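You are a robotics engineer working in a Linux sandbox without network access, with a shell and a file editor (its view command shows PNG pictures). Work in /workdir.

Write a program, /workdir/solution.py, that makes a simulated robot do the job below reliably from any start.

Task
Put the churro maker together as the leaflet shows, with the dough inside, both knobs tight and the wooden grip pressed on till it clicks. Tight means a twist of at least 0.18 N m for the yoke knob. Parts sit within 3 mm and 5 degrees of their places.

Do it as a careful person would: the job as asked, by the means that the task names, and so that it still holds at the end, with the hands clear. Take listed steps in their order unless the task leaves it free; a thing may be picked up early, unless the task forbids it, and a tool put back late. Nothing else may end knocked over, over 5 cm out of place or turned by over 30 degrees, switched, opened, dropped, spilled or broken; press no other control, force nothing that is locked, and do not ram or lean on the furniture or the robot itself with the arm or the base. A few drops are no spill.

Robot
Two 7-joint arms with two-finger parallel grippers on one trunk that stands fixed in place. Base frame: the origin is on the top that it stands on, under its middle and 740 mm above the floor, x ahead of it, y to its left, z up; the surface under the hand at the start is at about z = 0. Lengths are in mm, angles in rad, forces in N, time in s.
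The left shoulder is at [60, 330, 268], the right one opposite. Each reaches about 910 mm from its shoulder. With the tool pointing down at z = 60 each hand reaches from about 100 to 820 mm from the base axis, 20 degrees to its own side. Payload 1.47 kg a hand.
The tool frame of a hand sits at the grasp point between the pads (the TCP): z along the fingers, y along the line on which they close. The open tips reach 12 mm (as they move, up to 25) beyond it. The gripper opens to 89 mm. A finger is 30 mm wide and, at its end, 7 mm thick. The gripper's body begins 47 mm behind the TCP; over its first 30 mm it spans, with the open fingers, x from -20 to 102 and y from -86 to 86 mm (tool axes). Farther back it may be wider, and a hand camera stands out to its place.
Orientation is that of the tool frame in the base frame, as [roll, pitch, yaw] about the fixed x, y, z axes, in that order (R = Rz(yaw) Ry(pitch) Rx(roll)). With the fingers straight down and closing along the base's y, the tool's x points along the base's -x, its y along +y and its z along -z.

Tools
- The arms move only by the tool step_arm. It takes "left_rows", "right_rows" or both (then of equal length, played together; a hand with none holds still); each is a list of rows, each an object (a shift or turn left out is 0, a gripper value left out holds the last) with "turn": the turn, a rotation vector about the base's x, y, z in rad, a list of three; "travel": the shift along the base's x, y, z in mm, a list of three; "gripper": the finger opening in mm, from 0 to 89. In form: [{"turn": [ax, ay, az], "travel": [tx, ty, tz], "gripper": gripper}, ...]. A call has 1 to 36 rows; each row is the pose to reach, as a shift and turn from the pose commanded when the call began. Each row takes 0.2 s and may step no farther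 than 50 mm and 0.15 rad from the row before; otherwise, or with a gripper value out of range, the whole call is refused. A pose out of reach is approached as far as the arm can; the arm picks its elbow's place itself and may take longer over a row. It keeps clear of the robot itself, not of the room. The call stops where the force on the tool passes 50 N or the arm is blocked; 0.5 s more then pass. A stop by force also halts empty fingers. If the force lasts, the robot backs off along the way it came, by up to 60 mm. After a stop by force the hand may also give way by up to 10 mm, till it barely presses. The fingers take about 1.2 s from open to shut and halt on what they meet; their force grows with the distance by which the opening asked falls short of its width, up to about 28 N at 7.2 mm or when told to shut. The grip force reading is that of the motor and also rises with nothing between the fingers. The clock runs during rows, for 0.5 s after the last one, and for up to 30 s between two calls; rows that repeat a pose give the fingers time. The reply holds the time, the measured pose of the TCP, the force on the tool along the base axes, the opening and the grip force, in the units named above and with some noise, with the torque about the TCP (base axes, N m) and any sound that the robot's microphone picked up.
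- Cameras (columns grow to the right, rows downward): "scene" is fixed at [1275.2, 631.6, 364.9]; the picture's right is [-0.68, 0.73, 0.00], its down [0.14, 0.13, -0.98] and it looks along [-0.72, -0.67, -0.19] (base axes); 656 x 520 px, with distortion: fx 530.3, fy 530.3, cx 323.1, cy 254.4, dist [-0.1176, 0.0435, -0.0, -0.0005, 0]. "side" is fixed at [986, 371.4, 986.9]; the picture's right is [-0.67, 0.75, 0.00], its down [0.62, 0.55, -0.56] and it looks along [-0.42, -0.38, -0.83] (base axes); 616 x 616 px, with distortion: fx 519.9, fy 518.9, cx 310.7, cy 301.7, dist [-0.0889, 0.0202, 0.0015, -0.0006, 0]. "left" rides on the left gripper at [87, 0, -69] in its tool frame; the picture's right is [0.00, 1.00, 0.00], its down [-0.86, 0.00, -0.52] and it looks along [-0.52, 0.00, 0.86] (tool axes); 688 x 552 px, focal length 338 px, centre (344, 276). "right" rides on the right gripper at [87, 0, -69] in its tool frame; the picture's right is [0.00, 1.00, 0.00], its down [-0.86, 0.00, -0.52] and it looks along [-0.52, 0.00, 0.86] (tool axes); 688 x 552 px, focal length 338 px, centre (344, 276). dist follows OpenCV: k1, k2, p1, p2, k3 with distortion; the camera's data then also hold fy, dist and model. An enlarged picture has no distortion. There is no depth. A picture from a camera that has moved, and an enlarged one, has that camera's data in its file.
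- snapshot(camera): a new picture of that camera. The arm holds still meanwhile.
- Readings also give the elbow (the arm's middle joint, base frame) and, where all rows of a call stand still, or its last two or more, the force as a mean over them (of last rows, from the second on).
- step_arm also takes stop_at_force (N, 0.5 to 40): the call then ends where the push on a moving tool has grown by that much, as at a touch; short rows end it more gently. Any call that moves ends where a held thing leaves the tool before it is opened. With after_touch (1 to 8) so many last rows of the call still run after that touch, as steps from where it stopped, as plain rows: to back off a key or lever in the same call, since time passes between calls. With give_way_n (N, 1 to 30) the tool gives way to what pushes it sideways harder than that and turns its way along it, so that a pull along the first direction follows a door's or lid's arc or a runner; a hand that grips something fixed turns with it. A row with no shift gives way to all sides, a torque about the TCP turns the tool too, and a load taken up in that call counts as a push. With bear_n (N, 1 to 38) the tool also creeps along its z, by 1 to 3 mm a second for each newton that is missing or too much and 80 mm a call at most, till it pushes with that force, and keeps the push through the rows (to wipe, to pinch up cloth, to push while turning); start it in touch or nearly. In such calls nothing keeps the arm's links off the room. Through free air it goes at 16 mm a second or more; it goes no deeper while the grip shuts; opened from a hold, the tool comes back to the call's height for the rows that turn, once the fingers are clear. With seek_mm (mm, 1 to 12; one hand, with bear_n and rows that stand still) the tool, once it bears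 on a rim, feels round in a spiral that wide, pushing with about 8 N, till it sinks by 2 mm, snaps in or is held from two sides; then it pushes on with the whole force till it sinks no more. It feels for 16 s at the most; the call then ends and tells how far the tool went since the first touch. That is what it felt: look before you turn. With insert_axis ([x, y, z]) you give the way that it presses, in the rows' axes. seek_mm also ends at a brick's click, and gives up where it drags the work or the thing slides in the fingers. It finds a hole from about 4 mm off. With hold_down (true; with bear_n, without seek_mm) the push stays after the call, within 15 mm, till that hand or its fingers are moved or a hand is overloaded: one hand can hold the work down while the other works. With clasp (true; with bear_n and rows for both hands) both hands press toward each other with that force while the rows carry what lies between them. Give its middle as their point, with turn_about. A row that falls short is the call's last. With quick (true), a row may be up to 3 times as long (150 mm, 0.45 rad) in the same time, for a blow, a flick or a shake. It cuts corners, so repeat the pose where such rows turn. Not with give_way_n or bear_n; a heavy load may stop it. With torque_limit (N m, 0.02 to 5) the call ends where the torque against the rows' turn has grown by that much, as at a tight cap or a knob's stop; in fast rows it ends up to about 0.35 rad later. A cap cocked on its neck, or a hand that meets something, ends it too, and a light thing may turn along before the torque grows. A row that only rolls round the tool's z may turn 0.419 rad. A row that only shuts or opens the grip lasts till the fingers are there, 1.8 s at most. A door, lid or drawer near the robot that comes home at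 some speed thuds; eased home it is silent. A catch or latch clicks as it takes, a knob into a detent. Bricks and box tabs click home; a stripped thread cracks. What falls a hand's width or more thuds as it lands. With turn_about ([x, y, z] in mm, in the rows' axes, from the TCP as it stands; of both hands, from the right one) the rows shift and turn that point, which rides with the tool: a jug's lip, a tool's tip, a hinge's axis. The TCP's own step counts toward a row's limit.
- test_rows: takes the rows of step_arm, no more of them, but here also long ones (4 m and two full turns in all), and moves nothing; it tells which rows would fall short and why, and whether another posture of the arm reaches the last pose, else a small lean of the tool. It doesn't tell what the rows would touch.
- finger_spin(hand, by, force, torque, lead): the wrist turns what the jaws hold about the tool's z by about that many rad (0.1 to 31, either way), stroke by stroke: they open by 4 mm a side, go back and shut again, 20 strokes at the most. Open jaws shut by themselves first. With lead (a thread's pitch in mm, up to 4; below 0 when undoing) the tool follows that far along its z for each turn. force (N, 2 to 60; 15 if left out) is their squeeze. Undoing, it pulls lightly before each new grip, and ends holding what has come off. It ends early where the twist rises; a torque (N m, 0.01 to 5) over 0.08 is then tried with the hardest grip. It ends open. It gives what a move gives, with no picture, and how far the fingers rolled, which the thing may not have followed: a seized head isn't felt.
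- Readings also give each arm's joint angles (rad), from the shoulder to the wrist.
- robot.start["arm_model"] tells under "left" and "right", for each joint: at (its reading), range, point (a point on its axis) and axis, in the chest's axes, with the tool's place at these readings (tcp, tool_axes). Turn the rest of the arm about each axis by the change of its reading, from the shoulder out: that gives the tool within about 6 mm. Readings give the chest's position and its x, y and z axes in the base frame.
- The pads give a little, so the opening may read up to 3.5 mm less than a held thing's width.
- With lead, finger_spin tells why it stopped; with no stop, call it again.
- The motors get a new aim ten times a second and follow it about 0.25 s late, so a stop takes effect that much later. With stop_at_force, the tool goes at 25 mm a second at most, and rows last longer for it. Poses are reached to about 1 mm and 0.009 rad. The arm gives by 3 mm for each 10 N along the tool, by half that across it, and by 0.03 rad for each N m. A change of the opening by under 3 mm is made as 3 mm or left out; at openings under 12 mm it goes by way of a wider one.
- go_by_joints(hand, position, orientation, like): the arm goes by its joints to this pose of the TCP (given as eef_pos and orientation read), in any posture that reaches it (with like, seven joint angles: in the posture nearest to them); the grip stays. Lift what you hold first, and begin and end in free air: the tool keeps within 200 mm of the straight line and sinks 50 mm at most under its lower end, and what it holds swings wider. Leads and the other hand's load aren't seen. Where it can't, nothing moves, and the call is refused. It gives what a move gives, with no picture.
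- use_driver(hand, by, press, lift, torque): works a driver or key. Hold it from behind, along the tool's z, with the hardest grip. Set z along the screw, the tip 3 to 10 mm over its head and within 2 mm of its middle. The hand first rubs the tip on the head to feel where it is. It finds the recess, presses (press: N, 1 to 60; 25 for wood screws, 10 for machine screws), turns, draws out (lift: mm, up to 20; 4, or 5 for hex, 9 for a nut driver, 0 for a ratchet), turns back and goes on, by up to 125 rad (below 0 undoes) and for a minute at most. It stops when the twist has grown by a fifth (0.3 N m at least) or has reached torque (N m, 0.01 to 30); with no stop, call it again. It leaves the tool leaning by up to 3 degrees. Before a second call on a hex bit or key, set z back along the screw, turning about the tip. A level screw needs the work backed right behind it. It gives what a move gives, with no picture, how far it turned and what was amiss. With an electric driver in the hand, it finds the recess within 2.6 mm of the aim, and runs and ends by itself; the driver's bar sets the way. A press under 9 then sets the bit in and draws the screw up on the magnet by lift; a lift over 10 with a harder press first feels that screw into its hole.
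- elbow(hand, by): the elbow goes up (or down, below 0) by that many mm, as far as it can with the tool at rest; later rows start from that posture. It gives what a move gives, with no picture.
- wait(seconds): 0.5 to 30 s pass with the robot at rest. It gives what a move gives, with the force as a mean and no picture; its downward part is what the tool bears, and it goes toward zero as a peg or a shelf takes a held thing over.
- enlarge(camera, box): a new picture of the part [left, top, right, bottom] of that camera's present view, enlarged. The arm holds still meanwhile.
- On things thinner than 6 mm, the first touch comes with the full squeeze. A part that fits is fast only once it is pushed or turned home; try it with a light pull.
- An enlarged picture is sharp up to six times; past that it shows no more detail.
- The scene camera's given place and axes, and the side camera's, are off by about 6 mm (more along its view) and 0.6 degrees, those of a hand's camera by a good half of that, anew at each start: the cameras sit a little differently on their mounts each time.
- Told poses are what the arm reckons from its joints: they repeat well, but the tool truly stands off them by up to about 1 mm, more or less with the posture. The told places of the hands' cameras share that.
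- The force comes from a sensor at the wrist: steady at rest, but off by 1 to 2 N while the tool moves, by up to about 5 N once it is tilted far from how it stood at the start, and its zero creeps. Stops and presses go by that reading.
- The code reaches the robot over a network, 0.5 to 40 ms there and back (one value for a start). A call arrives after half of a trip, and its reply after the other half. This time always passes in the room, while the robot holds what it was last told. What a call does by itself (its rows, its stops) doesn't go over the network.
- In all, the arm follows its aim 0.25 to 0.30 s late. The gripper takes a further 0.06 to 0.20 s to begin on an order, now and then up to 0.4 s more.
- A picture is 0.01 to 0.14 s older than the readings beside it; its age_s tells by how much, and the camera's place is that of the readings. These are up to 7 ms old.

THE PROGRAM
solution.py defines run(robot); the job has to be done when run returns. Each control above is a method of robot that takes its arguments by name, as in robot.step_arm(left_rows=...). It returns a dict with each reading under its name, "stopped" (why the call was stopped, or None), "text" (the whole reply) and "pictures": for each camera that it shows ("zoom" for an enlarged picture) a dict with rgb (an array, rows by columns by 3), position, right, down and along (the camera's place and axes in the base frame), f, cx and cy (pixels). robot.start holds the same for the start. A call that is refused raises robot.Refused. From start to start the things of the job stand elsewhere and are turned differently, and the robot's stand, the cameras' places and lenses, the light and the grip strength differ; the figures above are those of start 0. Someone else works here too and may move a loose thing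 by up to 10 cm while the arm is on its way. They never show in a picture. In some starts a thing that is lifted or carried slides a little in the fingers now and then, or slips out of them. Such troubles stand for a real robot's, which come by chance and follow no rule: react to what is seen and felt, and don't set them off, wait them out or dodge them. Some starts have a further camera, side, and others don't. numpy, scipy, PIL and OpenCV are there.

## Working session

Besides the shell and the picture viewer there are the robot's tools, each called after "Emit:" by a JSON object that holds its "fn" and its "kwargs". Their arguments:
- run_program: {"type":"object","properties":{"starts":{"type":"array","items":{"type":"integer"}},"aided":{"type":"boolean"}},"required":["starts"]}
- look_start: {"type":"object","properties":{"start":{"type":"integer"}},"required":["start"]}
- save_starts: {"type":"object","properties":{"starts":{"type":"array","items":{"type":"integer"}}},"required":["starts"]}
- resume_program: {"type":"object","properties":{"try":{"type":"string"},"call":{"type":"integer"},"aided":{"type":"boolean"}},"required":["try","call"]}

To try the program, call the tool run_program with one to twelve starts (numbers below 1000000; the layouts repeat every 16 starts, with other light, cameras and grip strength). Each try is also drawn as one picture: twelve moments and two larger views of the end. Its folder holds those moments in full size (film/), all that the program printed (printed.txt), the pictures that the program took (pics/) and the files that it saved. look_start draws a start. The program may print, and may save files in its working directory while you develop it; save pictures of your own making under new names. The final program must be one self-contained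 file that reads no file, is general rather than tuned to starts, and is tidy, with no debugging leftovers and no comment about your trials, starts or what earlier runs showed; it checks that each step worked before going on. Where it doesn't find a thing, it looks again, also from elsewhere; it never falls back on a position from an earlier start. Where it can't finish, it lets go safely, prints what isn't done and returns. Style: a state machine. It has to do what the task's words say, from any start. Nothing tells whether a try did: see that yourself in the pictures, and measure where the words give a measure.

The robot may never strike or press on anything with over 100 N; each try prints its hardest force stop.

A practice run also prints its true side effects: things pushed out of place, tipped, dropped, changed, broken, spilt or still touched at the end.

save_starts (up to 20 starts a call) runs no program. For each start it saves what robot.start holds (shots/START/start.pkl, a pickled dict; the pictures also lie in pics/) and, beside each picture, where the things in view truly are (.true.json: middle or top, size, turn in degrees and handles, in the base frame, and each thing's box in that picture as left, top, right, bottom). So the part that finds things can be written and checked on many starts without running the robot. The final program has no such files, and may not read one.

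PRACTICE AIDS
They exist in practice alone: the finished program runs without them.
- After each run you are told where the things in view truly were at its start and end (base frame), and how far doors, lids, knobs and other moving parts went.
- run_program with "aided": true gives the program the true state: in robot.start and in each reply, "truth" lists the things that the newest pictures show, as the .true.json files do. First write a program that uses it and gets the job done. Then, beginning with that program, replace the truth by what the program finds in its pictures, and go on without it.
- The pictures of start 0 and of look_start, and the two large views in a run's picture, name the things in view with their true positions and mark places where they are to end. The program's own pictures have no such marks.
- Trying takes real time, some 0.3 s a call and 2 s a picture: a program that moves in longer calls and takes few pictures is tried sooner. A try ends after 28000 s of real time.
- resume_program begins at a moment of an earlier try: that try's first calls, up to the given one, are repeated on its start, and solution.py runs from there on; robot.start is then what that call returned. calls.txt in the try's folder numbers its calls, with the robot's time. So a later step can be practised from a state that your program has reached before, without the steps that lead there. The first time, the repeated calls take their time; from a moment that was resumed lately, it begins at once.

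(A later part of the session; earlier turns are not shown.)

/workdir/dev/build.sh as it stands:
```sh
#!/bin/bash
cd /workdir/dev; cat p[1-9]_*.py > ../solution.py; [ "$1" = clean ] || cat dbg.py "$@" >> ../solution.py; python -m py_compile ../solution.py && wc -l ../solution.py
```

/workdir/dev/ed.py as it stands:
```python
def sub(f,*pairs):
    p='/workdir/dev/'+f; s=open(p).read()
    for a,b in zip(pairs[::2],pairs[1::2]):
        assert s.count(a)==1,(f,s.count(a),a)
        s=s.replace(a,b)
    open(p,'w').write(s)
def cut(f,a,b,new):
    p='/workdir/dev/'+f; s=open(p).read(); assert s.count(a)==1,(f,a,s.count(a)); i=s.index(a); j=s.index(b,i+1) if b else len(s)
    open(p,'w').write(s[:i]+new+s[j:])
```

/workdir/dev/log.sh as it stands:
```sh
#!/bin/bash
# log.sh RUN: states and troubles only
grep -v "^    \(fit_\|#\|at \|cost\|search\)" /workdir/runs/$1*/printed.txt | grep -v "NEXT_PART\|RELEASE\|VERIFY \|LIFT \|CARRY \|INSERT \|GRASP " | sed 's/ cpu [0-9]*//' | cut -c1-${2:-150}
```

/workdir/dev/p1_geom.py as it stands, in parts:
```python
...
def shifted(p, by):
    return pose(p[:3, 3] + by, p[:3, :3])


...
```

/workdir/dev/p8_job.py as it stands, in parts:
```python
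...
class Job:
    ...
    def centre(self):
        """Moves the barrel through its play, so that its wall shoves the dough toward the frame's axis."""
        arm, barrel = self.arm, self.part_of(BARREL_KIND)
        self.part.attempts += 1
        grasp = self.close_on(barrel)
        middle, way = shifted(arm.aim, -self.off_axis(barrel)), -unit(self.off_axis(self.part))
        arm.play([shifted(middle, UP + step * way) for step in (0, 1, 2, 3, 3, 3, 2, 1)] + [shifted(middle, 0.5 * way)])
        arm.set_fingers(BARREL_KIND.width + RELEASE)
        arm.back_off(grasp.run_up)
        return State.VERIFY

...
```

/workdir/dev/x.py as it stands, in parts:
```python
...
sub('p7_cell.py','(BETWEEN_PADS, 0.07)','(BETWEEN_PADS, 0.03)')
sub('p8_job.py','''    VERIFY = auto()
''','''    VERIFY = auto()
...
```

Emit:
{"fn": "resume_program", "kwargs": {"try": "020_start53", "call": 126, "aided": true}}

```text
start 53: the program ran to its end; ended at 287 s after 27 calls; force stops 0; side effects: none; picture: runs/027_start53/film.png
truly, at the start (base frame, mm): star nozzle middle [693.0, -148.0, 32.0], turned 87.0 degrees; dough barrel middle [814.0, -22.0, 55.0], turned 14.0 degrees; roll of dough middle [702.0, 63.0, 41.0], turned -146.0 degrees; plunger middle [306.0, -148.0, 57.0], turned 132.0 degrees; yoke bar middle [310.0, 50.0, 30.0], turned -180.0 degrees; yoke knob middle [180.0, -180.0, 23.0], turned -28.0 degrees; yoke knob middle [236.0, -211.0, 13.0], turned 2.0 degrees; plunger grip middle [121.0, -72.0, 29.0], turned 100.0 degrees; churro maker frame middle [510.0, -55.0, 98.0], turned -180.0 degrees; churro work board middle [510.0, -25.0, 19.0], turned -180.0 degrees
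truly, at the end (base frame, mm): star nozzle middle [509.0, -56.0, 68.0], turned -74.0 degrees; dough barrel middle [509.0, -56.0, 115.0], turned 25.0 degrees; roll of dough middle [510.0, -54.0, 101.0], turned -161.0 degrees; plunger middle [306.0, -148.0, 57.0], turned 132.0 degrees; yoke bar middle [310.0, 50.0, 30.0], turned -180.0 degrees; yoke knob middle [180.0, -180.0, 23.0], turned -28.0 degrees; yoke knob middle [236.0, -211.0, 13.0], turned 2.0 degrees; plunger grip middle [121.0, -72.0, 29.0], turned 100.0 degrees; churro maker frame middle [510.0, -55.0, 98.0], turned -180.0 degrees; churro work board middle [510.0, -25.0, 19.0], turned -180.0 degrees; leaflet middle [773.0, -322.0, 133.0], turned 179.0 degrees
ugh left
[ 257.9 #134 cpu 1] CARRY dough left
[ 262.1 #136 cpu 1] INSERT dough left
    fit_002 dough 0.85 [508.9 -54.9 176.3] tilt 0.3 yaw -51 | in tool [-0.1 -0.1 62.7] tilt 0.3 yaw 0 | true err [-1.   0.2  0.3] tilt 0
    fit_003 dough 0.91 [509.6 -55.7 176.9] tilt 0.5 yaw -50 | in tool [ 1.  -0.1 62.1] tilt 0.5 yaw 0 | true err [-0.3 -0.5  0.9] tilt 0
    fit_004 barrel 0.92 [510.2 -53.8  72.3] tilt 0.0 yaw -0 | in tool [  0.2  -2.4 166.7] tilt 0.4 yaw -50 | true err [-0.8  0.2 -0.5] tilt 0
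    #140 step_arm p [511.2, -52.3, 184.6] F [-0.1, 0.4, -0.7] T [-0.06, -0.01, 0.0] w 34.4 sq 3.7 []
[ 269.3 #140 cpu 1] RELEASE dough left
[ 272.6 #142 cpu 1] VERIFY dough left
    fit_005 dough 0.70 [511.4 -52.   72. ] tilt 0.0 yaw -0 | in tool [  0.8  -0.9 147.3] tilt 0.6 yaw -50 | true err [-0.6  0.  -0. ] tilt 0
    fit_006 dough 0.71 [511.3 -51.8  71.9] tilt 0.2 yaw -0 | in tool [  0.6  -0.9 147.4] tilt 0.5 yaw -50 | true err [-0.7  0.1 -0.1] tilt 0
RESULT [2.27 2.86 0.  ] [('star nozzle', [511.0, -54.0, 68.0]), ('dough barrel', [511.0, -54.0, 115.0]), ('roll of dough', [512.0, -52.0, 101.0])]
[ 272.6 #143 cpu 2] CENTRE dough left
    #145 step_arm p [510.9, -53.5, 193.8] F [-0.2, 0.5, 0.0] T [-0.08, -0.04, 0.0] w 66.1 sq 0.1 []
    fit_007 barrel 0.90 [510.5 -53.7  72.3] tilt 0.0 yaw 3 | in tool [ -0.2   0.5 121.5] tilt 0.0 yaw -48 | true err [-0.5  0.3 -0.5] tilt 0
    #147 step_arm p [510.2, -53.4, 183.9] F [-0.3, 0.4, 0.0] T [-0.07, -0.04, 0.0] w 66.1 sq 0.0 []
    #148 step_arm p [510.8, -53.6, 145.3] F [-0.1, 0.6, -0.2] T [-0.08, -0.02, 0.01] w 66.1 sq 0.1 []
    #149 step_arm p [510.8, -53.6, 145.3] F [0.0, 0.3, 0.1] T [-0.09, -0.01, 0.01] w 49.1 sq 28.2 []
    #150 step_arm p [508.0, -56.0, 145.2] F [-0.3, 0.2, 0.2] T [-0.08, -0.01, 0.01] w 49.1 sq 27.6 []
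    #151 step_arm p [508.9, -55.3, 145.4] F [-0.1, 0.5, 0.2] T [-0.08, -0.02, 0.0] w 59.6 sq 0.0 []
    #152 step_arm p [508.5, -55.2, 194.6] F [-0.2, 0.3, 0.0] T [-0.05, -0.03, 0.0] w 59.6 sq 0.0 []
[ 287.5 #152 cpu 3] VERIFY dough left
    fit_008 dough 0.89 [509.2 -54.1  72. ] tilt 0.0 yaw -0 | in tool [ -0.3  -1.5 122.6] tilt 0.1 yaw -45 | true err [-0.8 -0.1 -0. ] tilt 0
    fit_009 dough 0.89 [509.4 -53.9  71.9] tilt 0.4 yaw -0 | in tool [ -0.3  -1.8 122.7] tilt 0.5 yaw -45 | true err [-0.8  0.  -0.1] tilt 0
RESULT [0.06 0.72 0.  ] [('star nozzle', [509.0, -56.0, 68.0]), ('dough barrel', [509.0, -56.0, 115.0]), ('roll of dough', [510.0, -54.0, 101.0])]
Not done: plunger, yoke, knob, knob, grip
```

```bash
cd /workdir; grep "RESULT\|CENTRE" $(ls -d runs/*/ | tail -1)printed.txt | cut -c1-200
```

```text
RESULT [2.27 2.86 0.  ] [('star nozzle', [511.0, -54.0, 68.0]), ('dough barrel', [511.0, -54.0, 115.0]), ('roll of dough', [512.0, -52.0, 101.0])]
[ 272.6 #143 cpu 2] CENTRE dough left
RESULT [0.06 0.72 0.  ] [('star nozzle', [509.0, -56.0, 68.0]), ('dough barrel', [509.0, -56.0, 115.0]), ('roll of dough', [510.0, -54.0, 101.0])]
```

```bash
cd /workdir/dev; python - <<'E'
from ed import *
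sub('p8_job.py','''for step in (0, 1, 2, 3, 3, 3, 2, 1)] + [shifted(middle, 0.5 * way)])''','''for step in (0, 1, 2, 3, 3, 3, 2, 1, 0)] + [middle])''')
E
./build.sh
```

```text
1973 ../solution.py
```

Emit:
{"fn": "run_program", "kwargs": {"starts": [64,65,78,74,72,76], "aided": true}}

```text
start 64: the program ran to its end; ended at 874 s after 312 calls; force stops 0; side effects: none; picture: runs/028_start64/film.png
truly, at the start (base frame, mm): star nozzle middle [643.0, -154.0, 34.0], turned 99.0 degrees; dough barrel middle [864.0, -12.0, 55.0], turned 70.0 degrees; roll of dough middle [634.0, 111.0, 41.0], turned 166.0 degrees; plunger middle [307.0, -160.0, 57.0], turned 77.0 degrees; yoke bar middle [310.0, 50.0, 30.0], turned -180.0 degrees; yoke knob middle [161.0, -135.0, 23.0], turned -35.0 degrees; yoke knob middle [263.0, -11.0, 23.0], turned -102.0 degrees; plunger grip middle [132.0, 9.0, 29.0], turned 175.0 degrees; churro maker frame middle [510.0, -55.0, 98.0], turned -180.0 degrees; churro work board middle [510.0, -25.0, 19.0], turned -180.0 degrees
truly, at the end (base frame, mm): star nozzle middle [510.0, -55.0, 68.0], turned 108.0 degrees; dough barrel middle [510.0, -55.0, 115.0], turned 71.0 degrees; roll of dough middle [510.0, -55.0, 101.0], turned 147.0 degrees; plunger middle [510.0, -55.0, 175.0], turned 108.0 degrees; yoke bar middle [510.0, -55.0, 163.0], turned -180.0 degrees; yoke knob middle [566.0, -55.0, 180.0], turned -37.0 degrees; yoke knob middle [454.0, -55.0, 180.0], turned -99.0 degrees; plunger grip middle [510.0, -55.0, 223.0], turned 141.0 degrees
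 0), (0.51, [132.0, 11.0, 32.0], 20), (0.49, [131.0, 10.0, 32.0], 20)]
    at [132.3   9.2  12. ] tilt 0.0 yaw 5  | true err [ 0.3  0.2 -0.5] tilt 0
[ 806.9 #276 cpu 154] GRASP grip right
    fit_054 grip 0.93 [132.    9.7  12. ] tilt 0.0 yaw 6 | in tool [ 1.1 -0.2 71.6] tilt 0.0 yaw 80 | true err [-0.   0.7 -0.5] tilt 0
    #281 step_arm p [132.2, 9.5, 45.9] F [-0.1, -0.4, 0.0] T [0.05, -0.02, 0.0] w 61.6 sq 0.1 []
    cost 7 hold [ 0.1  0.  34.4] tilt 0.0 yaw 0 w 45.6 sq 27.5 F [-0.2 -0.4  0.3]
[ 821.9 #282 cpu 155] LIFT grip right
[ 823.3 #283 cpu 155] CARRY grip right
[ 828.3 #285 cpu 155] INSERT grip right
    fit_055 grip 0.78 [510.8 -55.3 239.1] tilt 0.3 yaw 59 | in tool [ 0.1  0.  34.6] tilt 0.0 yaw 0 | true err [ 0.8 -0.2 -0.4] tilt 0
    fit_056 grip 0.82 [509.6 -57.2 237.6] tilt 1.7 yaw 59 | in tool [-2.1 -0.1 36.1] tilt 1.5 yaw 0 | true err [-0.2 -1.7 -1.9] tilt 0
    fit_057 plunger 0.84 [510.7 -55.9 130. ] tilt 0.0 yaw -0 | in tool [  0.   -0.1 143.7] tilt 0.3 yaw 60 | true err [-0.3 -0.9  0. ] tilt 0
    #289 step_arm p [511.6, -54.7, 241.8] F [-0.7, -0.9, 0.9] T [0.03, -0.01, 0.01] w 45.2 sq 26.6 []
[ 833.4 #289 cpu 155] HOLD_ROD grip right
    #295 step_arm p [509.2, -45.8, 187.0] F [0.9, 1.8, -0.3] T [-0.06, -0.01, -0.19] w 28.1 sq 0.1 []
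[ 847.6 #296 cpu 155] PRESS grip right
    #297 step_arm p [510.6, -54.4, 241.5] F [-2.9, -0.2, 1.0] T [0.06, 0.04, 0.01] w 45.2 sq 26.5 []
    #298 step_arm p [511.1, -54.3, 241.0] F [-2.8, -0.8, 4.1] T [0.05, 0.06, 0.02] w 45.2 sq 26.0 []
    #299 step_arm p [511.0, -54.3, 241.4] F [-3.3, -1.0, 5.3] T [0.03, 0.12, 0.02] w 45.2 sq 26.8 []
    #300 step_arm p [511.2, -54.1, 240.7] F [-3.7, -1.1, 7.0] T [0.03, 0.08, 0.02] w 45.2 sq 26.3 []
    #301 step_arm p [511.2, -54.1, 240.8] F [-3.7, -1.1, 7.6] T [0.04, 0.1, 0.02] w 45.2 sq 26.3 []
    #302 step_arm p [511.4, -54.0, 239.4] F [-5.6, -2.2, 10.4] T [0.07, 0.16, 0.02] w 45.2 sq 26.4 ['heard: snap']
    #303 step_arm p [511.3, -53.9, 239.7] F [-5.7, -2.3, 9.7] T [0.05, 0.12, 0.02] w 45.2 sq 26.2 []
[ 854.1 #303 cpu 155] RELEASE grip right
[ 869.6 #310 cpu 155] VERIFY grip right
    fit_058 grip 0.90 [510.4 -54.4 207. ] tilt 0.0 yaw -0 | in tool [-1.2 -1.  63.7] tilt 1.7 yaw 60 | true err [0.4 0.6 0.5] tilt 0
    fit_059 grip 0.92 [510.8 -53.7 207. ] tilt 1.6 yaw -0 | in tool [-0.3 -1.  63.8] tilt 0.1 yaw 60 | true err [0.6 0.9 0.5] tilt 0
[ 869.6 #311 cpu 155] NEXT_PART grip right
[ 869.6 #311 cpu 155] FINISH grip right
The churro maker is put together.

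start 65: the program ran to its end; ended at 1011 s after 369 calls; force stops 0; side effects: none; picture: runs/028_start65/film.png
truly, at the start (base frame, mm): star nozzle middle [732.0, -145.0, 34.0], turned 162.0 degrees; dough barrel middle [695.0, -4.0, 55.0], turned 70.0 degrees; roll of dough middle [577.0, 55.0, 41.0], turned 27.0 degrees; plunger middle [323.0, -221.0, 49.0], turned -14.0 degrees; yoke bar middle [310.0, 50.0, 30.0], turned -180.0 degrees; yoke knob middle [376.0, -2.0, 23.0], turned -137.0 degrees; yoke knob middle [90.0, -70.0, 13.0], turned -82.0 degrees; plunger grip middle [180.0, -135.0, 29.0], turned 1.0 degrees; churro maker frame middle [510.0, -55.0, 98.0], turned -180.0 degrees; churro work board middle [510.0, -25.0, 19.0], turned -180.0 degrees
truly, at the end (base frame, mm): star nozzle middle [510.0, -55.0, 68.0], turned -174.0 degrees; dough barrel middle [510.0, -55.0, 115.0], turned 75.0 degrees; roll of dough middle [509.0, -54.0, 101.0], turned 24.0 degrees; plunger middle [510.0, -55.0, 175.0], turned -64.0 degrees; yoke bar middle [510.0, -56.0, 163.0], turned -180.0 degrees; yoke knob middle [566.0, -55.0, 180.0], turned -113.0 degrees; yoke knob middle [454.0, -55.0, 180.0], turned -136.0 degrees; plunger grip middle [180.0, -135.0, 29.0], turned 1.0 degrees
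 ] tilt 0.0 yaw 0 | in tool [ 37.2  43.9 221.5] tilt 0.4 yaw 50
    #274 step_arm p [454.3, -54.7, 209.4] F [-0.6, 0.2, -0.4] T [-0.01, -0.09, 0.0] w 28.3 sq 27.4 ['stopped in row 9 (right hand): the force on the tool changed by as much as was asked; the commanded pose now l']
[ 634.2 #274 cpu 146] TIGHTEN knob right
    #275 finger_spin p [454.4, -54.7, 206.1] F [-0.6, 0.0, -0.9] T [0.0, -0.08, 0.0] w 43.8 sq 0.0 ['fingers rolled: 18.675']
    #276 finger_spin p [454.3, -55.0, 202.9] F [-0.5, -0.1, -0.6] T [0.02, -0.07, 0.02] w 43.0 sq 0.0 ['fingers rolled: 15.708']
    #277 finger_spin p [454.0, -55.0, 201.7] F [-0.6, -0.1, -0.8] T [0.03, -0.07, 0.01] w 42.0 sq 0.0 ['fingers rolled: 3.84', 'stopped: the twist at the wrist rose to the torque asked for']
[ 796.4 #277 cpu 146] RELEASE knob right
[ 799.1 #279 cpu 146] VERIFY knob right
    fit_061 knob 0.73 [453.6 -55.2 169. ] tilt 0.0 yaw 0 | in tool [-0.4 -0.2 61.4] tilt 0.2 yaw 67 | true err [-0.4 -0.2 -0.5] tilt 0
    fit_062 knob 0.77 [453.8 -54.2 170.5] tilt 0.9 yaw 0 | in tool [ 0.7 -0.4 59.9] tilt 1.1 yaw 67 | true err [-0.   0.8  1. ] tilt 0
[ 799.1 #280 cpu 147] NEXT_PART knob right
[ 799.1 #280 cpu 147] LOCATE grip right
LOCATE: the frame does not show as it should
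[ 819.4 #288 cpu 148] RECOVER grip left
[ 830.9 #293 cpu 148] NEXT_PART grip left
[ 830.9 #293 cpu 148] LOCATE grip left
LOCATE: the frame does not show as it should
[ 845.4 #299 cpu 149] RECOVER grip left
[ 857.0 #304 cpu 150] NEXT_PART grip left
[ 857.0 #304 cpu 150] LOCATE grip left
LOCATE: the frame does not show as it should
[ 871.5 #310 cpu 151] RECOVER grip left
[ 883.0 #315 cpu 151] NEXT_PART grip left
[ 883.0 #315 cpu 151] LOCATE grip left
LOCATE: the frame does not show as it should
[ 897.2 #321 cpu 152] RECOVER grip left
[ 908.8 #326 cpu 152] NEXT_PART grip left
[ 908.8 #326 cpu 152] LOCATE grip left
LOCATE: the frame does not show as it should
[ 923.3 #332 cpu 153] RECOVER grip left
[ 934.8 #337 cpu 154] NEXT_PART grip left
[ 934.8 #337 cpu 154] LOCATE grip left
LOCATE: the frame does not show as it should
[ 949.2 #343 cpu 155] RECOVER grip left
[ 960.7 #348 cpu 155] NEXT_PART grip left
[ 960.7 #348 cpu 155] LOCATE grip left
LOCATE: the frame does not show as it should
[ 975.1 #354 cpu 156] RECOVER grip left
[ 986.6 #359 cpu 156] NEXT_PART grip left
[ 986.6 #359 cpu 156] LOCATE grip left
LOCATE: the frame does not show as it should
[1000.9 #365 cpu 157] GIVE_UP grip left
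[1004.3 #367 cpu 157] FINISH grip left
Not done: grip

start 78: the program ran to its end; ended at 831 s after 307 calls; force stops 0; side effects: none; picture: runs/028_start78/film.png
truly, at the start (base frame, mm): star nozzle middle [624.0, -151.0, 34.0], turned -161.0 degrees; dough barrel middle [764.0, -41.0, 55.0], turned 85.0 degrees; roll of dough middle [397.0, 52.0, 41.0], turned -94.0 degrees; plunger middle [293.0, -156.0, 57.0], turned 15.0 degrees; yoke bar middle [260.0, 50.0, 30.0], turned -180.0 degrees; yoke knob middle [171.0, -15.0, 23.0], turned 161.0 degrees; yoke knob middle [89.0, -20.0, 23.0], turned -125.0 degrees; plunger grip middle [131.0, -92.0, 29.0], turned -80.0 degrees; churro maker frame middle [460.0, -55.0, 98.0], turned -180.0 degrees; churro work board middle [460.0, -25.0, 19.0], turned -180.0 degrees; leaflet middle [630.0, -333.0, 133.0], turned 177.0 degrees
truly, at the end (base frame, mm): star nozzle middle [460.0, -54.0, 68.0], turned 174.0 degrees; dough barrel middle [459.0, -55.0, 115.0], turned 102.0 degrees; roll of dough middle [460.0, -54.0, 101.0], turned -101.0 degrees; plunger middle [459.0, -55.0, 175.0], turned 17.0 degrees; yoke bar middle [460.0, -54.0, 163.0], turned -180.0 degrees; yoke knob middle [404.0, -55.0, 180.0], turned 107.0 degrees; yoke knob middle [516.0, -55.0, 180.0], turned -126.0 degrees; plunger grip middle [459.0, -55.0, 223.0], turned -114.0 degrees
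ue err [ 0.6  0.6 -0.9] tilt 1
    fit_060 grip 0.82 [460.8 -54.2 238.8] tilt 1.2 yaw 49 | in tool [ 0.5 -0.1 34.4] tilt 1.2 yaw 0 | true err [ 0.6  0.6 -0.8] tilt 1
    fit_061 plunger 0.83 [460.7 -54.3 130. ] tilt 0.0 yaw 179 | in tool [  0.4  -0.3 143.2] tilt 0.1 yaw -130 | true err [-0.3 -0.3  0. ] tilt 0
    #277 step_arm p [461.6, -53.9, 240.8] F [-0.2, 0.2, 1.2] T [0.05, -0.07, -0.03] w 45.6 sq 27.3 []
[ 782.7 #277 cpu 137] HOLD_ROD grip right
    #283 step_arm p [460.3, -44.5, 187.1] F [0.3, -0.4, 0.2] T [0.05, 0.02, -0.07] w 28.0 sq 0.2 []
[ 797.2 #284 cpu 137] PRESS grip right
    #285 step_arm p [460.8, -53.9, 240.4] F [-2.8, 1.0, 1.4] T [0.09, -0.01, -0.03] w 45.6 sq 27.3 []
    #286 step_arm p [460.7, -53.1, 239.7] F [-3.2, 0.9, 4.2] T [0.11, 0.0, -0.03] w 45.6 sq 26.6 []
    #287 step_arm p [460.7, -52.9, 240.1] F [-3.2, 0.8, 4.7] T [0.14, 0.03, -0.03] w 45.6 sq 27.2 []
    #288 step_arm p [461.1, -52.6, 239.4] F [-4.4, 0.6, 7.2] T [0.13, 0.08, -0.03] w 45.6 sq 27.3 []
    #289 step_arm p [461.3, -52.5, 239.8] F [-4.4, 1.0, 7.9] T [0.14, 0.1, -0.03] w 45.6 sq 27.1 []
    #290 step_arm p [461.2, -52.6, 239.1] F [-4.9, 1.3, 10.4] T [0.2, 0.11, -0.03] w 45.6 sq 27.3 []
    #291 step_arm p [461.2, -52.7, 239.0] F [-4.6, 1.3, 10.5] T [0.17, 0.12, -0.03] w 45.6 sq 26.4 []
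    #292 step_arm p [461.6, -52.6, 238.2] F [-5.5, 0.8, 13.1] T [0.13, 0.13, -0.03] w 45.6 sq 27.3 []
    #293 step_arm p [461.5, -52.6, 238.3] F [-5.9, 0.6, 13.5] T [0.13, 0.14, -0.02] w 45.6 sq 27.1 []
    #294 step_arm p [462.1, -52.4, 238.0] F [-6.9, -0.3, 16.8] T [0.07, 0.13, -0.02] w 45.6 sq 27.4 []
    #295 step_arm p [462.0, -52.3, 238.0] F [-6.9, -0.2, 16.8] T [0.09, 0.12, -0.03] w 45.6 sq 27.4 []
    #296 step_arm p [462.2, -51.5, 236.7] F [-6.4, 0.2, 18.6] T [0.07, 0.1, -0.03] w 45.6 sq 26.7 []
    #297 step_arm p [462.1, -51.6, 235.8] F [-6.5, 0.2, 17.6] T [0.08, 0.04, -0.05] w 45.6 sq 27.1 ['heard: snap']
    #298 step_arm p [461.9, -51.8, 236.2] F [-7.2, -0.2, 15.4] T [0.08, 0.08, -0.03] w 45.6 sq 27.3 []
[ 810.4 #298 cpu 137] RELEASE grip right
[ 826.2 #305 cpu 137] VERIFY grip right
    fit_062 grip 0.83 [459.6 -54.5 207. ] tilt 0.0 yaw 180 | in tool [-0.4 -1.3 57. ] tilt 1.3 yaw -130 | true err [0.6 0.5 0.5] tilt 0
    fit_063 grip 0.85 [460.1 -54.  207. ] tilt 1.6 yaw 180 | in tool [ 0.3 -1.3 57. ] tilt 2.9 yaw -130 | true err [0.8 0.7 0.5] tilt 0
[ 826.2 #306 cpu 138] NEXT_PART grip right
[ 826.2 #306 cpu 138] FINISH grip right
The churro maker is put together.

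start 74: the program ran to its end; ended at 1105 s after 382 calls; force stops 0; side effects: none; picture: runs/028_start74/film.png
truly, at the start (base frame, mm): star nozzle middle [643.0, -129.0, 32.0], turned -147.0 degrees; dough barrel middle [861.0, 2.0, 55.0], turned -175.0 degrees; roll of dough middle [428.0, 53.0, 41.0], turned -119.0 degrees; plunger middle [381.0, -138.0, 57.0], turned -67.0 degrees; yoke bar middle [310.0, 50.0, 30.0], turned -180.0 degrees; yoke knob middle [212.0, -171.0, 23.0], turned -47.0 degrees; yoke knob middle [95.0, -3.0, 11.0], turned 129.0 degrees; plunger grip middle [181.0, -100.0, 29.0], turned 148.0 degrees; churro maker frame middle [510.0, -55.0, 98.0], turned -180.0 degrees; churro work board middle [510.0, -25.0, 19.0], turned -180.0 degrees; leaflet middle [790.0, -338.0, 133.0], turned -179.0 degrees
truly, at the end (base frame, mm): star nozzle middle [511.0, -54.0, 68.0], turned -145.0 degrees; dough barrel middle [511.0, -53.0, 115.0], turned 173.0 degrees; roll of dough middle [509.0, -55.0, 101.0], turned -129.0 degrees; plunger middle [511.0, -53.0, 175.0], turned -49.0 degrees; yoke bar middle [510.0, -54.0, 163.0], turned 180.0 degrees; yoke knob middle [566.0, -55.0, 180.0], turned -40.0 degrees; yoke knob middle [454.0, -55.0, 180.0], turned 128.0 degrees; plunger grip middle [511.0, -53.0, 223.0], turned 173.0 degrees
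t
    fit_051 grip 0.75 [510.1 -54.6 238.2] tilt 0.2 yaw -60 | in tool [-0.5 -0.1 35.5] tilt 0.3 yaw 0 | true err [ 0.1 -0.6 -0.3] tilt 0
    fit_052 grip 0.82 [510.2 -54.8 238.3] tilt 1.4 yaw -60 | in tool [-0.3 -0.2 35.4] tilt 1.1 yaw -0 | true err [ 0.1 -0.4 -0.2] tilt 0
    fit_053 plunger 0.85 [510.7 -53.9 130. ] tilt 0.0 yaw 0 | in tool [ -1.4  -1.5 143.7] tilt 0.4 yaw -60 | true err [-0.3  0.1  0. ] tilt 0
    #353 step_arm p [511.2, -54.7, 241.6] F [0.0, -0.9, 1.6] T [0.03, 0.02, -0.02] w 45.6 sq 23.5 []
[1058.4 #353 cpu 291] HOLD_ROD grip left
    #359 step_arm p [507.5, -65.2, 186.9] F [-0.8, 0.2, 0.5] T [-0.13, -0.02, -0.09] w 28.5 sq 0.1 []
[1072.4 #360 cpu 291] PRESS grip left
    #361 step_arm p [511.1, -54.4, 241.7] F [0.1, -0.4, 2.4] T [0.01, 0.02, -0.01] w 45.6 sq 23.1 []
    #362 step_arm p [511.4, -54.7, 241.3] F [-0.4, 0.0, 5.0] T [-0.01, 0.03, -0.02] w 45.6 sq 23.2 []
    #363 step_arm p [511.7, -54.9, 242.0] F [-0.1, 0.1, 6.9] T [0.02, 0.02, -0.01] w 45.6 sq 23.5 []
    #364 step_arm p [511.4, -54.7, 241.6] F [-0.1, -0.1, 8.3] T [0.02, 0.04, -0.01] w 45.6 sq 23.2 []
    #365 step_arm p [511.6, -55.1, 242.4] F [-1.0, 0.1, 10.2] T [-0.01, 0.09, -0.02] w 45.6 sq 23.3 []
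    #366 step_arm p [511.6, -55.1, 242.2] F [-1.0, 0.9, 12.5] T [0.03, 0.09, -0.02] w 45.6 sq 23.9 []
    #367 step_arm p [511.6, -55.2, 243.1] F [-1.9, 1.5, 13.9] T [0.07, 0.1, -0.01] w 45.6 sq 23.7 []
    #368 step_arm p [512.1, -55.4, 242.4] F [-1.5, 1.6, 15.8] T [0.1, 0.13, -0.01] w 45.6 sq 23.4 []
    #369 step_arm p [511.9, -55.6, 242.8] F [-1.9, 1.6, 16.3] T [0.09, 0.16, -0.02] w 45.6 sq 23.1 []
    #370 step_arm p [512.1, -55.9, 241.9] F [-2.4, 1.5, 18.0] T [0.1, 0.15, -0.01] w 45.6 sq 23.7 []
    #371 step_arm p [512.2, -56.2, 242.3] F [-2.1, 1.0, 18.8] T [0.12, 0.15, -0.01] w 45.6 sq 23.7 []
    #372 step_arm p [512.4, -56.0, 240.3] F [-3.1, 2.0, 20.4] T [0.07, 0.19, -0.08] w 45.2 sq 23.4 ['heard: snap']
    #373 step_arm p [512.4, -56.0, 240.3] F [-2.7, 2.0, 19.5] T [0.04, 0.19, -0.07] w 45.2 sq 23.6 []
[1084.4 #373 cpu 291] RELEASE grip left
[1099.5 #380 cpu 291] VERIFY grip left
    fit_054 grip 0.80 [511.6 -53.9 207. ] tilt 0.0 yaw 0 | in tool [ 0.4 -0.8 55.5] tilt 1.4 yaw -60 | true err [ 0.6 -0.9  0.5] tilt 0
    fit_055 grip 0.88 [512.  -54.3 206.5] tilt 1.7 yaw 0 | in tool [ 1.  -0.9 56. ] tilt 3.1 yaw -60 | true err [ 0.7 -0.9 -0. ] tilt 0
[1099.5 #381 cpu 291] NEXT_PART grip left
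[1099.5 #381 cpu 291] FINISH grip left
The churro maker is put together.

start 72: the program ran to its end; ended at 813 s after 288 calls; force stops 0; side effects: none; picture: runs/028_start72/film.png
truly, at the start (base frame, mm): star nozzle middle [685.0, -107.0, 32.0], turned 46.0 degrees; dough barrel middle [762.0, -17.0, 55.0], turned -44.0 degrees; roll of dough middle [293.0, 107.0, 41.0], turned 178.0 degrees; plunger middle [447.0, -213.0, 45.0], turned 124.0 degrees; yoke bar middle [260.0, 50.0, 30.0], turned -180.0 degrees; yoke knob middle [137.0, -87.0, 23.0], turned 93.0 degrees; yoke knob middle [255.0, -35.0, 23.0], turned 161.0 degrees; plunger grip middle [102.0, -12.0, 29.0], turned -13.0 degrees; churro maker frame middle [460.0, -55.0, 98.0], turned -180.0 degrees; churro work board middle [460.0, -25.0, 19.0], turned -180.0 degrees
truly, at the end (base frame, mm): star nozzle middle [461.0, -55.0, 68.0], turned 71.0 degrees; dough barrel middle [460.0, -55.0, 115.0], turned -33.0 degrees; roll of dough middle [461.0, -53.0, 101.0], turned 154.0 degrees; plunger middle [460.0, -54.0, 175.0], turned 143.0 degrees; yoke bar middle [460.0, -54.0, 163.0], turned 180.0 degrees; yoke knob middle [404.0, -55.0, 180.0], turned 90.0 degrees; yoke knob middle [516.0, -55.0, 180.0], turned 116.0 degrees; plunger grip middle [460.0, -54.0, 223.0], turned 8.0 degrees
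, -13.0, 32.0], 20), (0.82, [101.0, -10.0, 32.0], 20)]
    at [102.  -11.7  12. ] tilt 0.0 yaw -2  | true err [-0.   0.3 -0.5] tilt 0
[ 748.9 #252 cpu 143] GRASP grip right
    fit_053 grip 0.92 [101.9 -11.7  12. ] tilt 0.0 yaw -1 | in tool [ 0.1 -0.2 71.4] tilt 0.2 yaw 30 | true err [-0.1  0.3 -0.5] tilt 0
    #257 step_arm p [102.0, -12.1, 46.4] F [0.2, 0.0, 0.0] T [0.01, 0.03, -0.01] w 61.9 sq 0.2 []
    cost 16 hold [-0.2 -0.  34.6] tilt 0.2 yaw 0 w 45.6 sq 27.3 F [ 0.  -0.1  0.1]
[ 761.4 #258 cpu 143] LIFT grip right
[ 762.8 #259 cpu 143] CARRY grip right
[ 767.8 #261 cpu 143] INSERT grip right
    fit_054 grip 0.81 [459.6 -53.2 238.8] tilt 0.2 yaw 50 | in tool [-0.2  0.  34.9] tilt 0.2 yaw -0 | true err [-0.4  1.9 -0.7] tilt 0
    fit_055 grip 0.84 [459.9 -52.7 239.1] tilt 1.2 yaw 50 | in tool [ 0.3  0.  34.6] tilt 1.2 yaw -0 | true err [-0.3  2.  -0.4] tilt 0
    fit_056 plunger 0.84 [460.2 -52.3 130. ] tilt 0.0 yaw 0 | in tool [  0.9   0.1 143.7] tilt 0.0 yaw 50 | true err [-0.8  1.7 -0. ] tilt 0
    #265 step_arm p [460.2, -52.1, 240.9] F [-0.2, -0.1, 1.9] T [0.02, -0.01, -0.01] w 45.6 sq 27.1 []
[ 772.8 #265 cpu 143] HOLD_ROD grip right
    #271 step_arm p [459.6, -43.7, 186.7] F [-1.0, -0.4, 1.2] T [0.14, 0.04, 0.24] w 28.0 sq 0.1 []
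[ 787.0 #272 cpu 143] PRESS grip right
    #273 step_arm p [460.2, -52.0, 241.5] F [-0.7, 0.1, 3.2] T [0.02, 0.03, -0.01] w 45.6 sq 27.5 []
    #274 step_arm p [460.8, -51.6, 240.8] F [-1.3, -0.6, 6.4] T [0.01, 0.07, -0.01] w 45.6 sq 27.6 []
    #275 step_arm p [460.8, -51.6, 241.4] F [-2.3, -0.8, 7.7] T [-0.01, 0.08, -0.01] w 45.6 sq 26.9 []
    #276 step_arm p [460.4, -51.3, 240.7] F [-2.3, -1.5, 10.4] T [-0.02, 0.13, 0.0] w 45.6 sq 27.5 []
    #277 step_arm p [460.6, -51.4, 241.1] F [-3.0, -0.9, 11.8] T [0.01, 0.14, -0.01] w 45.6 sq 27.6 []
    #278 step_arm p [460.8, -51.1, 239.8] F [-4.7, -2.0, 14.5] T [0.03, 0.13, -0.03] w 45.6 sq 27.5 ['heard: snap']
    #279 step_arm p [460.7, -51.0, 239.8] F [-4.4, -2.8, 13.7] T [-0.02, 0.12, -0.02] w 45.6 sq 27.2 []
[ 793.4 #279 cpu 144] RELEASE grip right
[ 808.7 #286 cpu 144] VERIFY grip right
    fit_057 grip 0.90 [459.9 -52.2 207. ] tilt 0.0 yaw 0 | in tool [-0.1 -0.4 62.9] tilt 0.4 yaw 50 | true err [-0.1  1.8  0.5] tilt 0
    fit_058 grip 0.91 [460.6 -51.4 207.2] tilt 1.9 yaw 0 | in tool [ 0.9 -0.4 62.8] tilt 1.5 yaw 50 | true err [0.2 2.1 0.6] tilt 0
[ 808.7 #287 cpu 144] NEXT_PART grip right
[ 808.7 #287 cpu 144] FINISH grip right
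The churro maker is put together.

start 76: the program ran to its end; ended at 778 s after 256 calls; force stops 0; side effects: none; picture: runs/028_start76/film.png
truly, at the start (base frame, mm): star nozzle middle [681.0, -134.0, 34.0], turned -103.0 degrees; dough barrel middle [640.0, 8.0, 55.0], turned 110.0 degrees; roll of dough middle [595.0, 99.0, 41.0], turned 74.0 degrees; plunger middle [397.0, -188.0, 57.0], turned -44.0 degrees; yoke bar middle [260.0, 50.0, 30.0], turned -180.0 degrees; yoke knob middle [74.0, -97.0, 23.0], turned -15.0 degrees; yoke knob middle [330.0, 4.0, 23.0], turned 87.0 degrees; plunger grip middle [258.0, -42.0, 29.0], turned 131.0 degrees; churro maker frame middle [460.0, -55.0, 98.0], turned -180.0 degrees; churro work board middle [460.0, -25.0, 19.0], turned -180.0 degrees; leaflet middle [669.0, -328.0, 133.0], turned 178.0 degrees
truly, at the end (base frame, mm): star nozzle middle [461.0, -54.0, 68.0], turned -72.0 degrees; dough barrel middle [461.0, -55.0, 115.0], turned 106.0 degrees; roll of dough middle [460.0, -53.0, 101.0], turned 50.0 degrees; plunger middle [461.0, -55.0, 175.0], turned -37.0 degrees; yoke bar middle [460.0, -55.0, 163.0], turned 180.0 degrees; yoke knob middle [404.0, -55.0, 180.0], turned -60.0 degrees; yoke knob middle [516.0, -55.0, 180.0], turned 23.0 degrees; plunger grip middle [461.0, -55.0, 223.0], turned 110.0 degrees
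lt 0.0 yaw 2 | in tool [ 0.5  0.1 71.7] tilt 0.2 yaw 68 | true err [ 0.9  0.1 -0.5] tilt 0
    #223 step_arm p [259.2, -41.8, 46.9] F [-0.1, -0.3, -0.4] T [0.03, 0.02, -0.02] w 62.0 sq 0.1 []
    cost 6 hold [-0.3 -0.  35. ] tilt 0.2 yaw 0 w 45.6 sq 27.6 F [-0.1 -0.1 -0.2]
[ 724.0 #224 cpu 135] LIFT grip right
[ 725.3 #225 cpu 135] CARRY grip right
[ 729.3 #227 cpu 135] INSERT grip right
    fit_044 grip 0.87 [460.5 -56.3 238. ] tilt 0.2 yaw 50 | in tool [-0.3 -0.  35.6] tilt 0.2 yaw -0 | true err [ 0.5 -0.2 -0.5] tilt 0
    fit_045 grip 0.88 [460.5 -56.2 237.9] tilt 0.5 yaw 50 | in tool [-0.3 -0.1 35.7] tilt 0.5 yaw -0 | true err [ 0.4 -0.3 -0.6] tilt 0
    fit_046 plunger 0.84 [461.4 -55.  130. ] tilt 0.0 yaw 0 | in tool [  1.2  -0.3 143.6] tilt 0.1 yaw 50 | true err [ 0.4 -1.  -0. ] tilt 0
    #231 step_arm p [462.4, -54.7, 241.5] F [-0.1, -0.2, 0.7] T [-0.03, 0.03, -0.01] w 45.6 sq 27.4 []
[ 734.6 #231 cpu 136] HOLD_ROD grip right
    #237 step_arm p [460.5, -45.5, 187.1] F [-0.7, 1.9, -1.8] T [-0.26, 0.09, 0.21] w 28.0 sq 0.1 []
[ 749.0 #238 cpu 136] PRESS grip right
    #239 step_arm p [462.1, -54.7, 242.2] F [-1.0, -0.2, 2.2] T [-0.01, 0.05, -0.01] w 45.6 sq 27.5 []
    #240 step_arm p [462.0, -54.7, 241.4] F [-1.2, -0.4, 4.5] T [-0.04, -0.03, -0.01] w 45.6 sq 27.7 []
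    #241 step_arm p [462.1, -54.6, 242.6] F [-1.6, -0.7, 6.3] T [-0.04, 0.02, -0.01] w 45.6 sq 27.5 []
    #242 step_arm p [462.7, -54.3, 242.4] F [-2.9, -1.8, 10.4] T [-0.1, 0.05, -0.01] w 45.6 sq 27.7 []
    #243 step_arm p [462.7, -54.3, 242.5] F [-2.7, -1.8, 10.3] T [-0.06, 0.04, -0.01] w 45.6 sq 27.2 []
    #244 step_arm p [463.1, -54.4, 242.5] F [-4.2, -1.6, 13.2] T [-0.05, 0.07, -0.01] w 45.6 sq 27.8 []
    #245 step_arm p [463.0, -54.3, 242.9] F [-4.4, -1.7, 14.1] T [-0.06, 0.09, -0.01] w 45.6 sq 28.1 []
    #246 step_arm p [463.1, -53.9, 241.7] F [-5.7, -2.3, 16.4] T [-0.01, 0.15, -0.02] w 45.2 sq 27.1 ['heard: snap']
    #247 step_arm p [463.2, -53.8, 241.5] F [-5.6, -2.1, 16.0] T [-0.01, 0.13, -0.03] w 45.2 sq 27.9 []
[ 757.4 #247 cpu 136] RELEASE grip right
[ 773.0 #254 cpu 136] VERIFY grip right
    fit_047 grip 0.89 [461.7 -55.2 207. ] tilt 0.0 yaw 0 | in tool [-0.6  0.1 60.1] tilt 0.5 yaw 50 | true err [ 0.7 -0.2  0.5] tilt 0
    fit_048 grip 0.91 [462.2 -54.5 207. ] tilt 1.7 yaw 0 | in tool [ 0.3  0.  60.1] tilt 1.4 yaw 50 | true err [0.9 0.1 0.5] tilt 0
[ 773.0 #255 cpu 136] NEXT_PART grip right
[ 773.0 #255 cpu 136] FINISH grip right
The churro maker is put together.
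```

```bash
cd /workdir/dev; for s in 64 65 78 74 72 76; do echo == $s; ./log.sh 028_start$s 170 | grep -v "TIGHTEN\|HOLD_ROD \|PRESS " | head -32; done
```

```text
== 64
[   0.0 #0] SURVEY nozzle left
    frame [510.3 -55.1  12. ] tilt 0.0 yaw -0 [('nozzle', [643.0, -155.0, 34.0]), ('barrel', [865.0, -12.0, 54.0]), ('dough', [636.0, 111.0, 41.0]), ('plunger', [306.0, -
[  42.8 #16] LOCATE nozzle right
GRASP: the nozzle is no longer where it was
[  91.5 #27] RECOVER nozzle right
[ 100.9 #31] LOCATE nozzle right
[ 140.4 #52] SET_DOWN nozzle right
[ 153.4 #60] LOCATE nozzle right
[ 189.9 #84] LOCATE barrel right
[ 214.3 #99] SET_DOWN barrel right
[ 228.0 #107] LOCATE barrel right
[ 264.3 #131] LOCATE dough right
[ 325.1 #164] LOCATE plunger left
[ 365.5 #188] LOCATE yoke left
[ 400.6 #212] LOCATE knob left
[ 596.3 #239] LOCATE knob left
[ 791.2 #266] LOCATE grip left
[ 869.6 #311] FINISH grip right
The churro maker is put together.
== 65
[   0.0 #0] SURVEY nozzle left
    frame [510.4 -54.8  12. ] tilt 0.0 yaw 0 [('nozzle', [732.0, -147.0, 35.0]), ('barrel', [695.0, -3.0, 54.0]), ('dough', [577.0, 55.0, 41.0]), ('plunger', [324.0, -222
[  43.3 #16] LOCATE nozzle right
[ 111.6 #40] LOCATE barrel right
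[ 134.9 #55] SET_DOWN barrel right
[ 147.2 #63] LOCATE barrel right
[ 183.0 #87] LOCATE dough right
[ 222.5 #112] LOCATE plunger right
[ 248.0 #127] SET_DOWN plunger right
[ 260.1 #135] LOCATE plunger right
[ 298.0 #159] LOCATE yoke right
[ 333.1 #183] LOCATE knob right
[ 529.8 #210] LOCATE knob right
[ 548.8 #221] SET_DOWN knob right
[ 562.8 #229] LOCATE knob right
[ 589.8 #245] SET_DOWN knob right
[ 604.0 #253] LOCATE knob right
[ 799.1 #280] LOCATE grip right
LOCATE: the frame does not show as it should
[ 819.4 #288] RECOVER grip left
[ 830.9 #293] LOCATE grip left
LOCATE: the frame does not show as it should
[ 845.4 #299] RECOVER grip left
[ 857.0 #304] LOCATE grip left
LOCATE: the frame does not show as it should
[ 871.5 #310] RECOVER grip left
[ 883.0 #315] LOCATE grip left
LOCATE: the frame does not show as it should
[ 897.2 #321] RECOVER grip left
[ 908.8 #326] LOCATE grip left
LOCATE: the frame does not show as it should
[ 923.3 #332] RECOVER grip left
== 78
[   0.0 #0] SURVEY nozzle left
    frame [460.1 -54.4  12. ] tilt 0.0 yaw 179 [('nozzle', [622.0, -150.0, 34.0]), ('barrel', [764.0, -40.0, 54.0]), ('dough', [398.0, 54.0, 41.0]), ('plunger', [291.0, -
[  43.3 #16] LOCATE nozzle right
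[ 112.2 #40] LOCATE barrel right
[ 136.3 #55] SET_DOWN barrel right
[ 149.0 #63] LOCATE barrel right
[ 185.2 #87] LOCATE dough right
[ 223.1 #112] LOCATE plunger right
[ 261.1 #136] LOCATE yoke right
[ 296.3 #160] LOCATE knob right
[ 491.4 #187] LOCATE knob right
[ 508.6 #198] SET_DOWN knob right
[ 520.1 #206] LOCATE knob right
[ 714.4 #233] LOCATE grip right
[ 740.4 #248] SET_DOWN grip right
[ 751.6 #256] LOCATE grip right
[ 826.2 #306] FINISH grip right
The churro maker is put together.
== 74
[   0.0 #0] SURVEY nozzle left
    frame [510.6 -55.6  12. ] tilt 0.0 yaw 0 [('nozzle', [644.0, -130.0, 29.0]), ('barrel', [862.0, 2.0, 54.0]), ('dough', [428.0, 53.0, 41.0]), ('plunger', [383.0, -140.
[  42.9 #16] LOCATE nozzle right
[ 112.5 #40] LOCATE barrel right
[ 136.1 #55] SET_DOWN barrel right
[ 148.8 #63] LOCATE barrel right
[ 192.8 #87] LOCATE dough right
GRASP: the dough is no longer where it was
[ 210.5 #98] RECOVER dough right
[ 219.7 #102] LOCATE dough right
GRASP: the fingers did not close on the dough
[ 270.4 #123] RECOVER dough right
[ 280.4 #127] LOCATE dough right
[ 320.6 #152] LOCATE plunger right
[ 357.5 #176] LOCATE yoke right
[ 391.4 #200] LOCATE knob right
[ 610.0 #235] LOCATE knob left
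LOCATE: the knob is not to be seen
[ 764.5 #291] RECOVER knob right
[ 784.3 #295] LOCATE knob right
[1021.0 #330] LOCATE grip right
[1099.5 #381] FINISH grip left
The churro maker is put together.
== 72
[   0.0 #0] SURVEY nozzle left
    frame [459.5 -53.7  12. ] tilt 0.0 yaw 0 [('nozzle', [684.0, -106.0, 33.0]), ('barrel', [761.0, -14.0, 54.0]), ('dough', [292.0, 109.0, 41.0]), ('plunger', [447.0, -2
[  42.7 #16] LOCATE nozzle right
[  96.6 #31] SET_DOWN nozzle right
[ 109.2 #39] LOCATE nozzle right
[ 144.5 #63] LOCATE barrel right
[ 167.9 #78] SET_DOWN barrel right
[ 180.3 #86] LOCATE barrel right
[ 216.6 #110] LOCATE dough right
[ 256.6 #135] LOCATE plunger right
[ 293.8 #159] LOCATE yoke right
[ 329.3 #184] LOCATE knob right
[ 524.7 #211] LOCATE knob right
[ 737.2 #246] LOCATE grip left
[ 808.7 #287] FINISH grip right
The churro maker is put together.
== 76
[   0.0 #0] SURVEY nozzle left
    frame [460.6 -55.9  12. ] tilt 0.0 yaw 0 [('nozzle', [682.0, -135.0, 34.0]), ('barrel', [641.0, 7.0, 54.0]), ('dough', [595.0, 98.0, 41.0]), ('plunger', [398.0, -189.
[  43.1 #16] LOCATE nozzle right
[ 109.7 #40] LOCATE barrel right
[ 146.3 #64] LOCATE dough right
VERIFY: the dough is not seen in its place
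[ 206.2 #97] LOCATE dough left
    test: left hand would fall short: row 16, 17, 18, 19, 20, 21, 22, 23, 24, 25 (row 16: joint 7 at its end (1 is at the shoulder); short by 0.0 mm and 1.414 rad; anothe
[ 217.2 #106] LOCATE plunger left
[ 254.8 #130] LOCATE yoke left
[ 289.6 #154] LOCATE knob left
[ 492.2 #181] LOCATE knob left
[ 695.7 #208] LOCATE grip left
[ 773.0 #255] FINISH grip right
The churro maker is put together.
```

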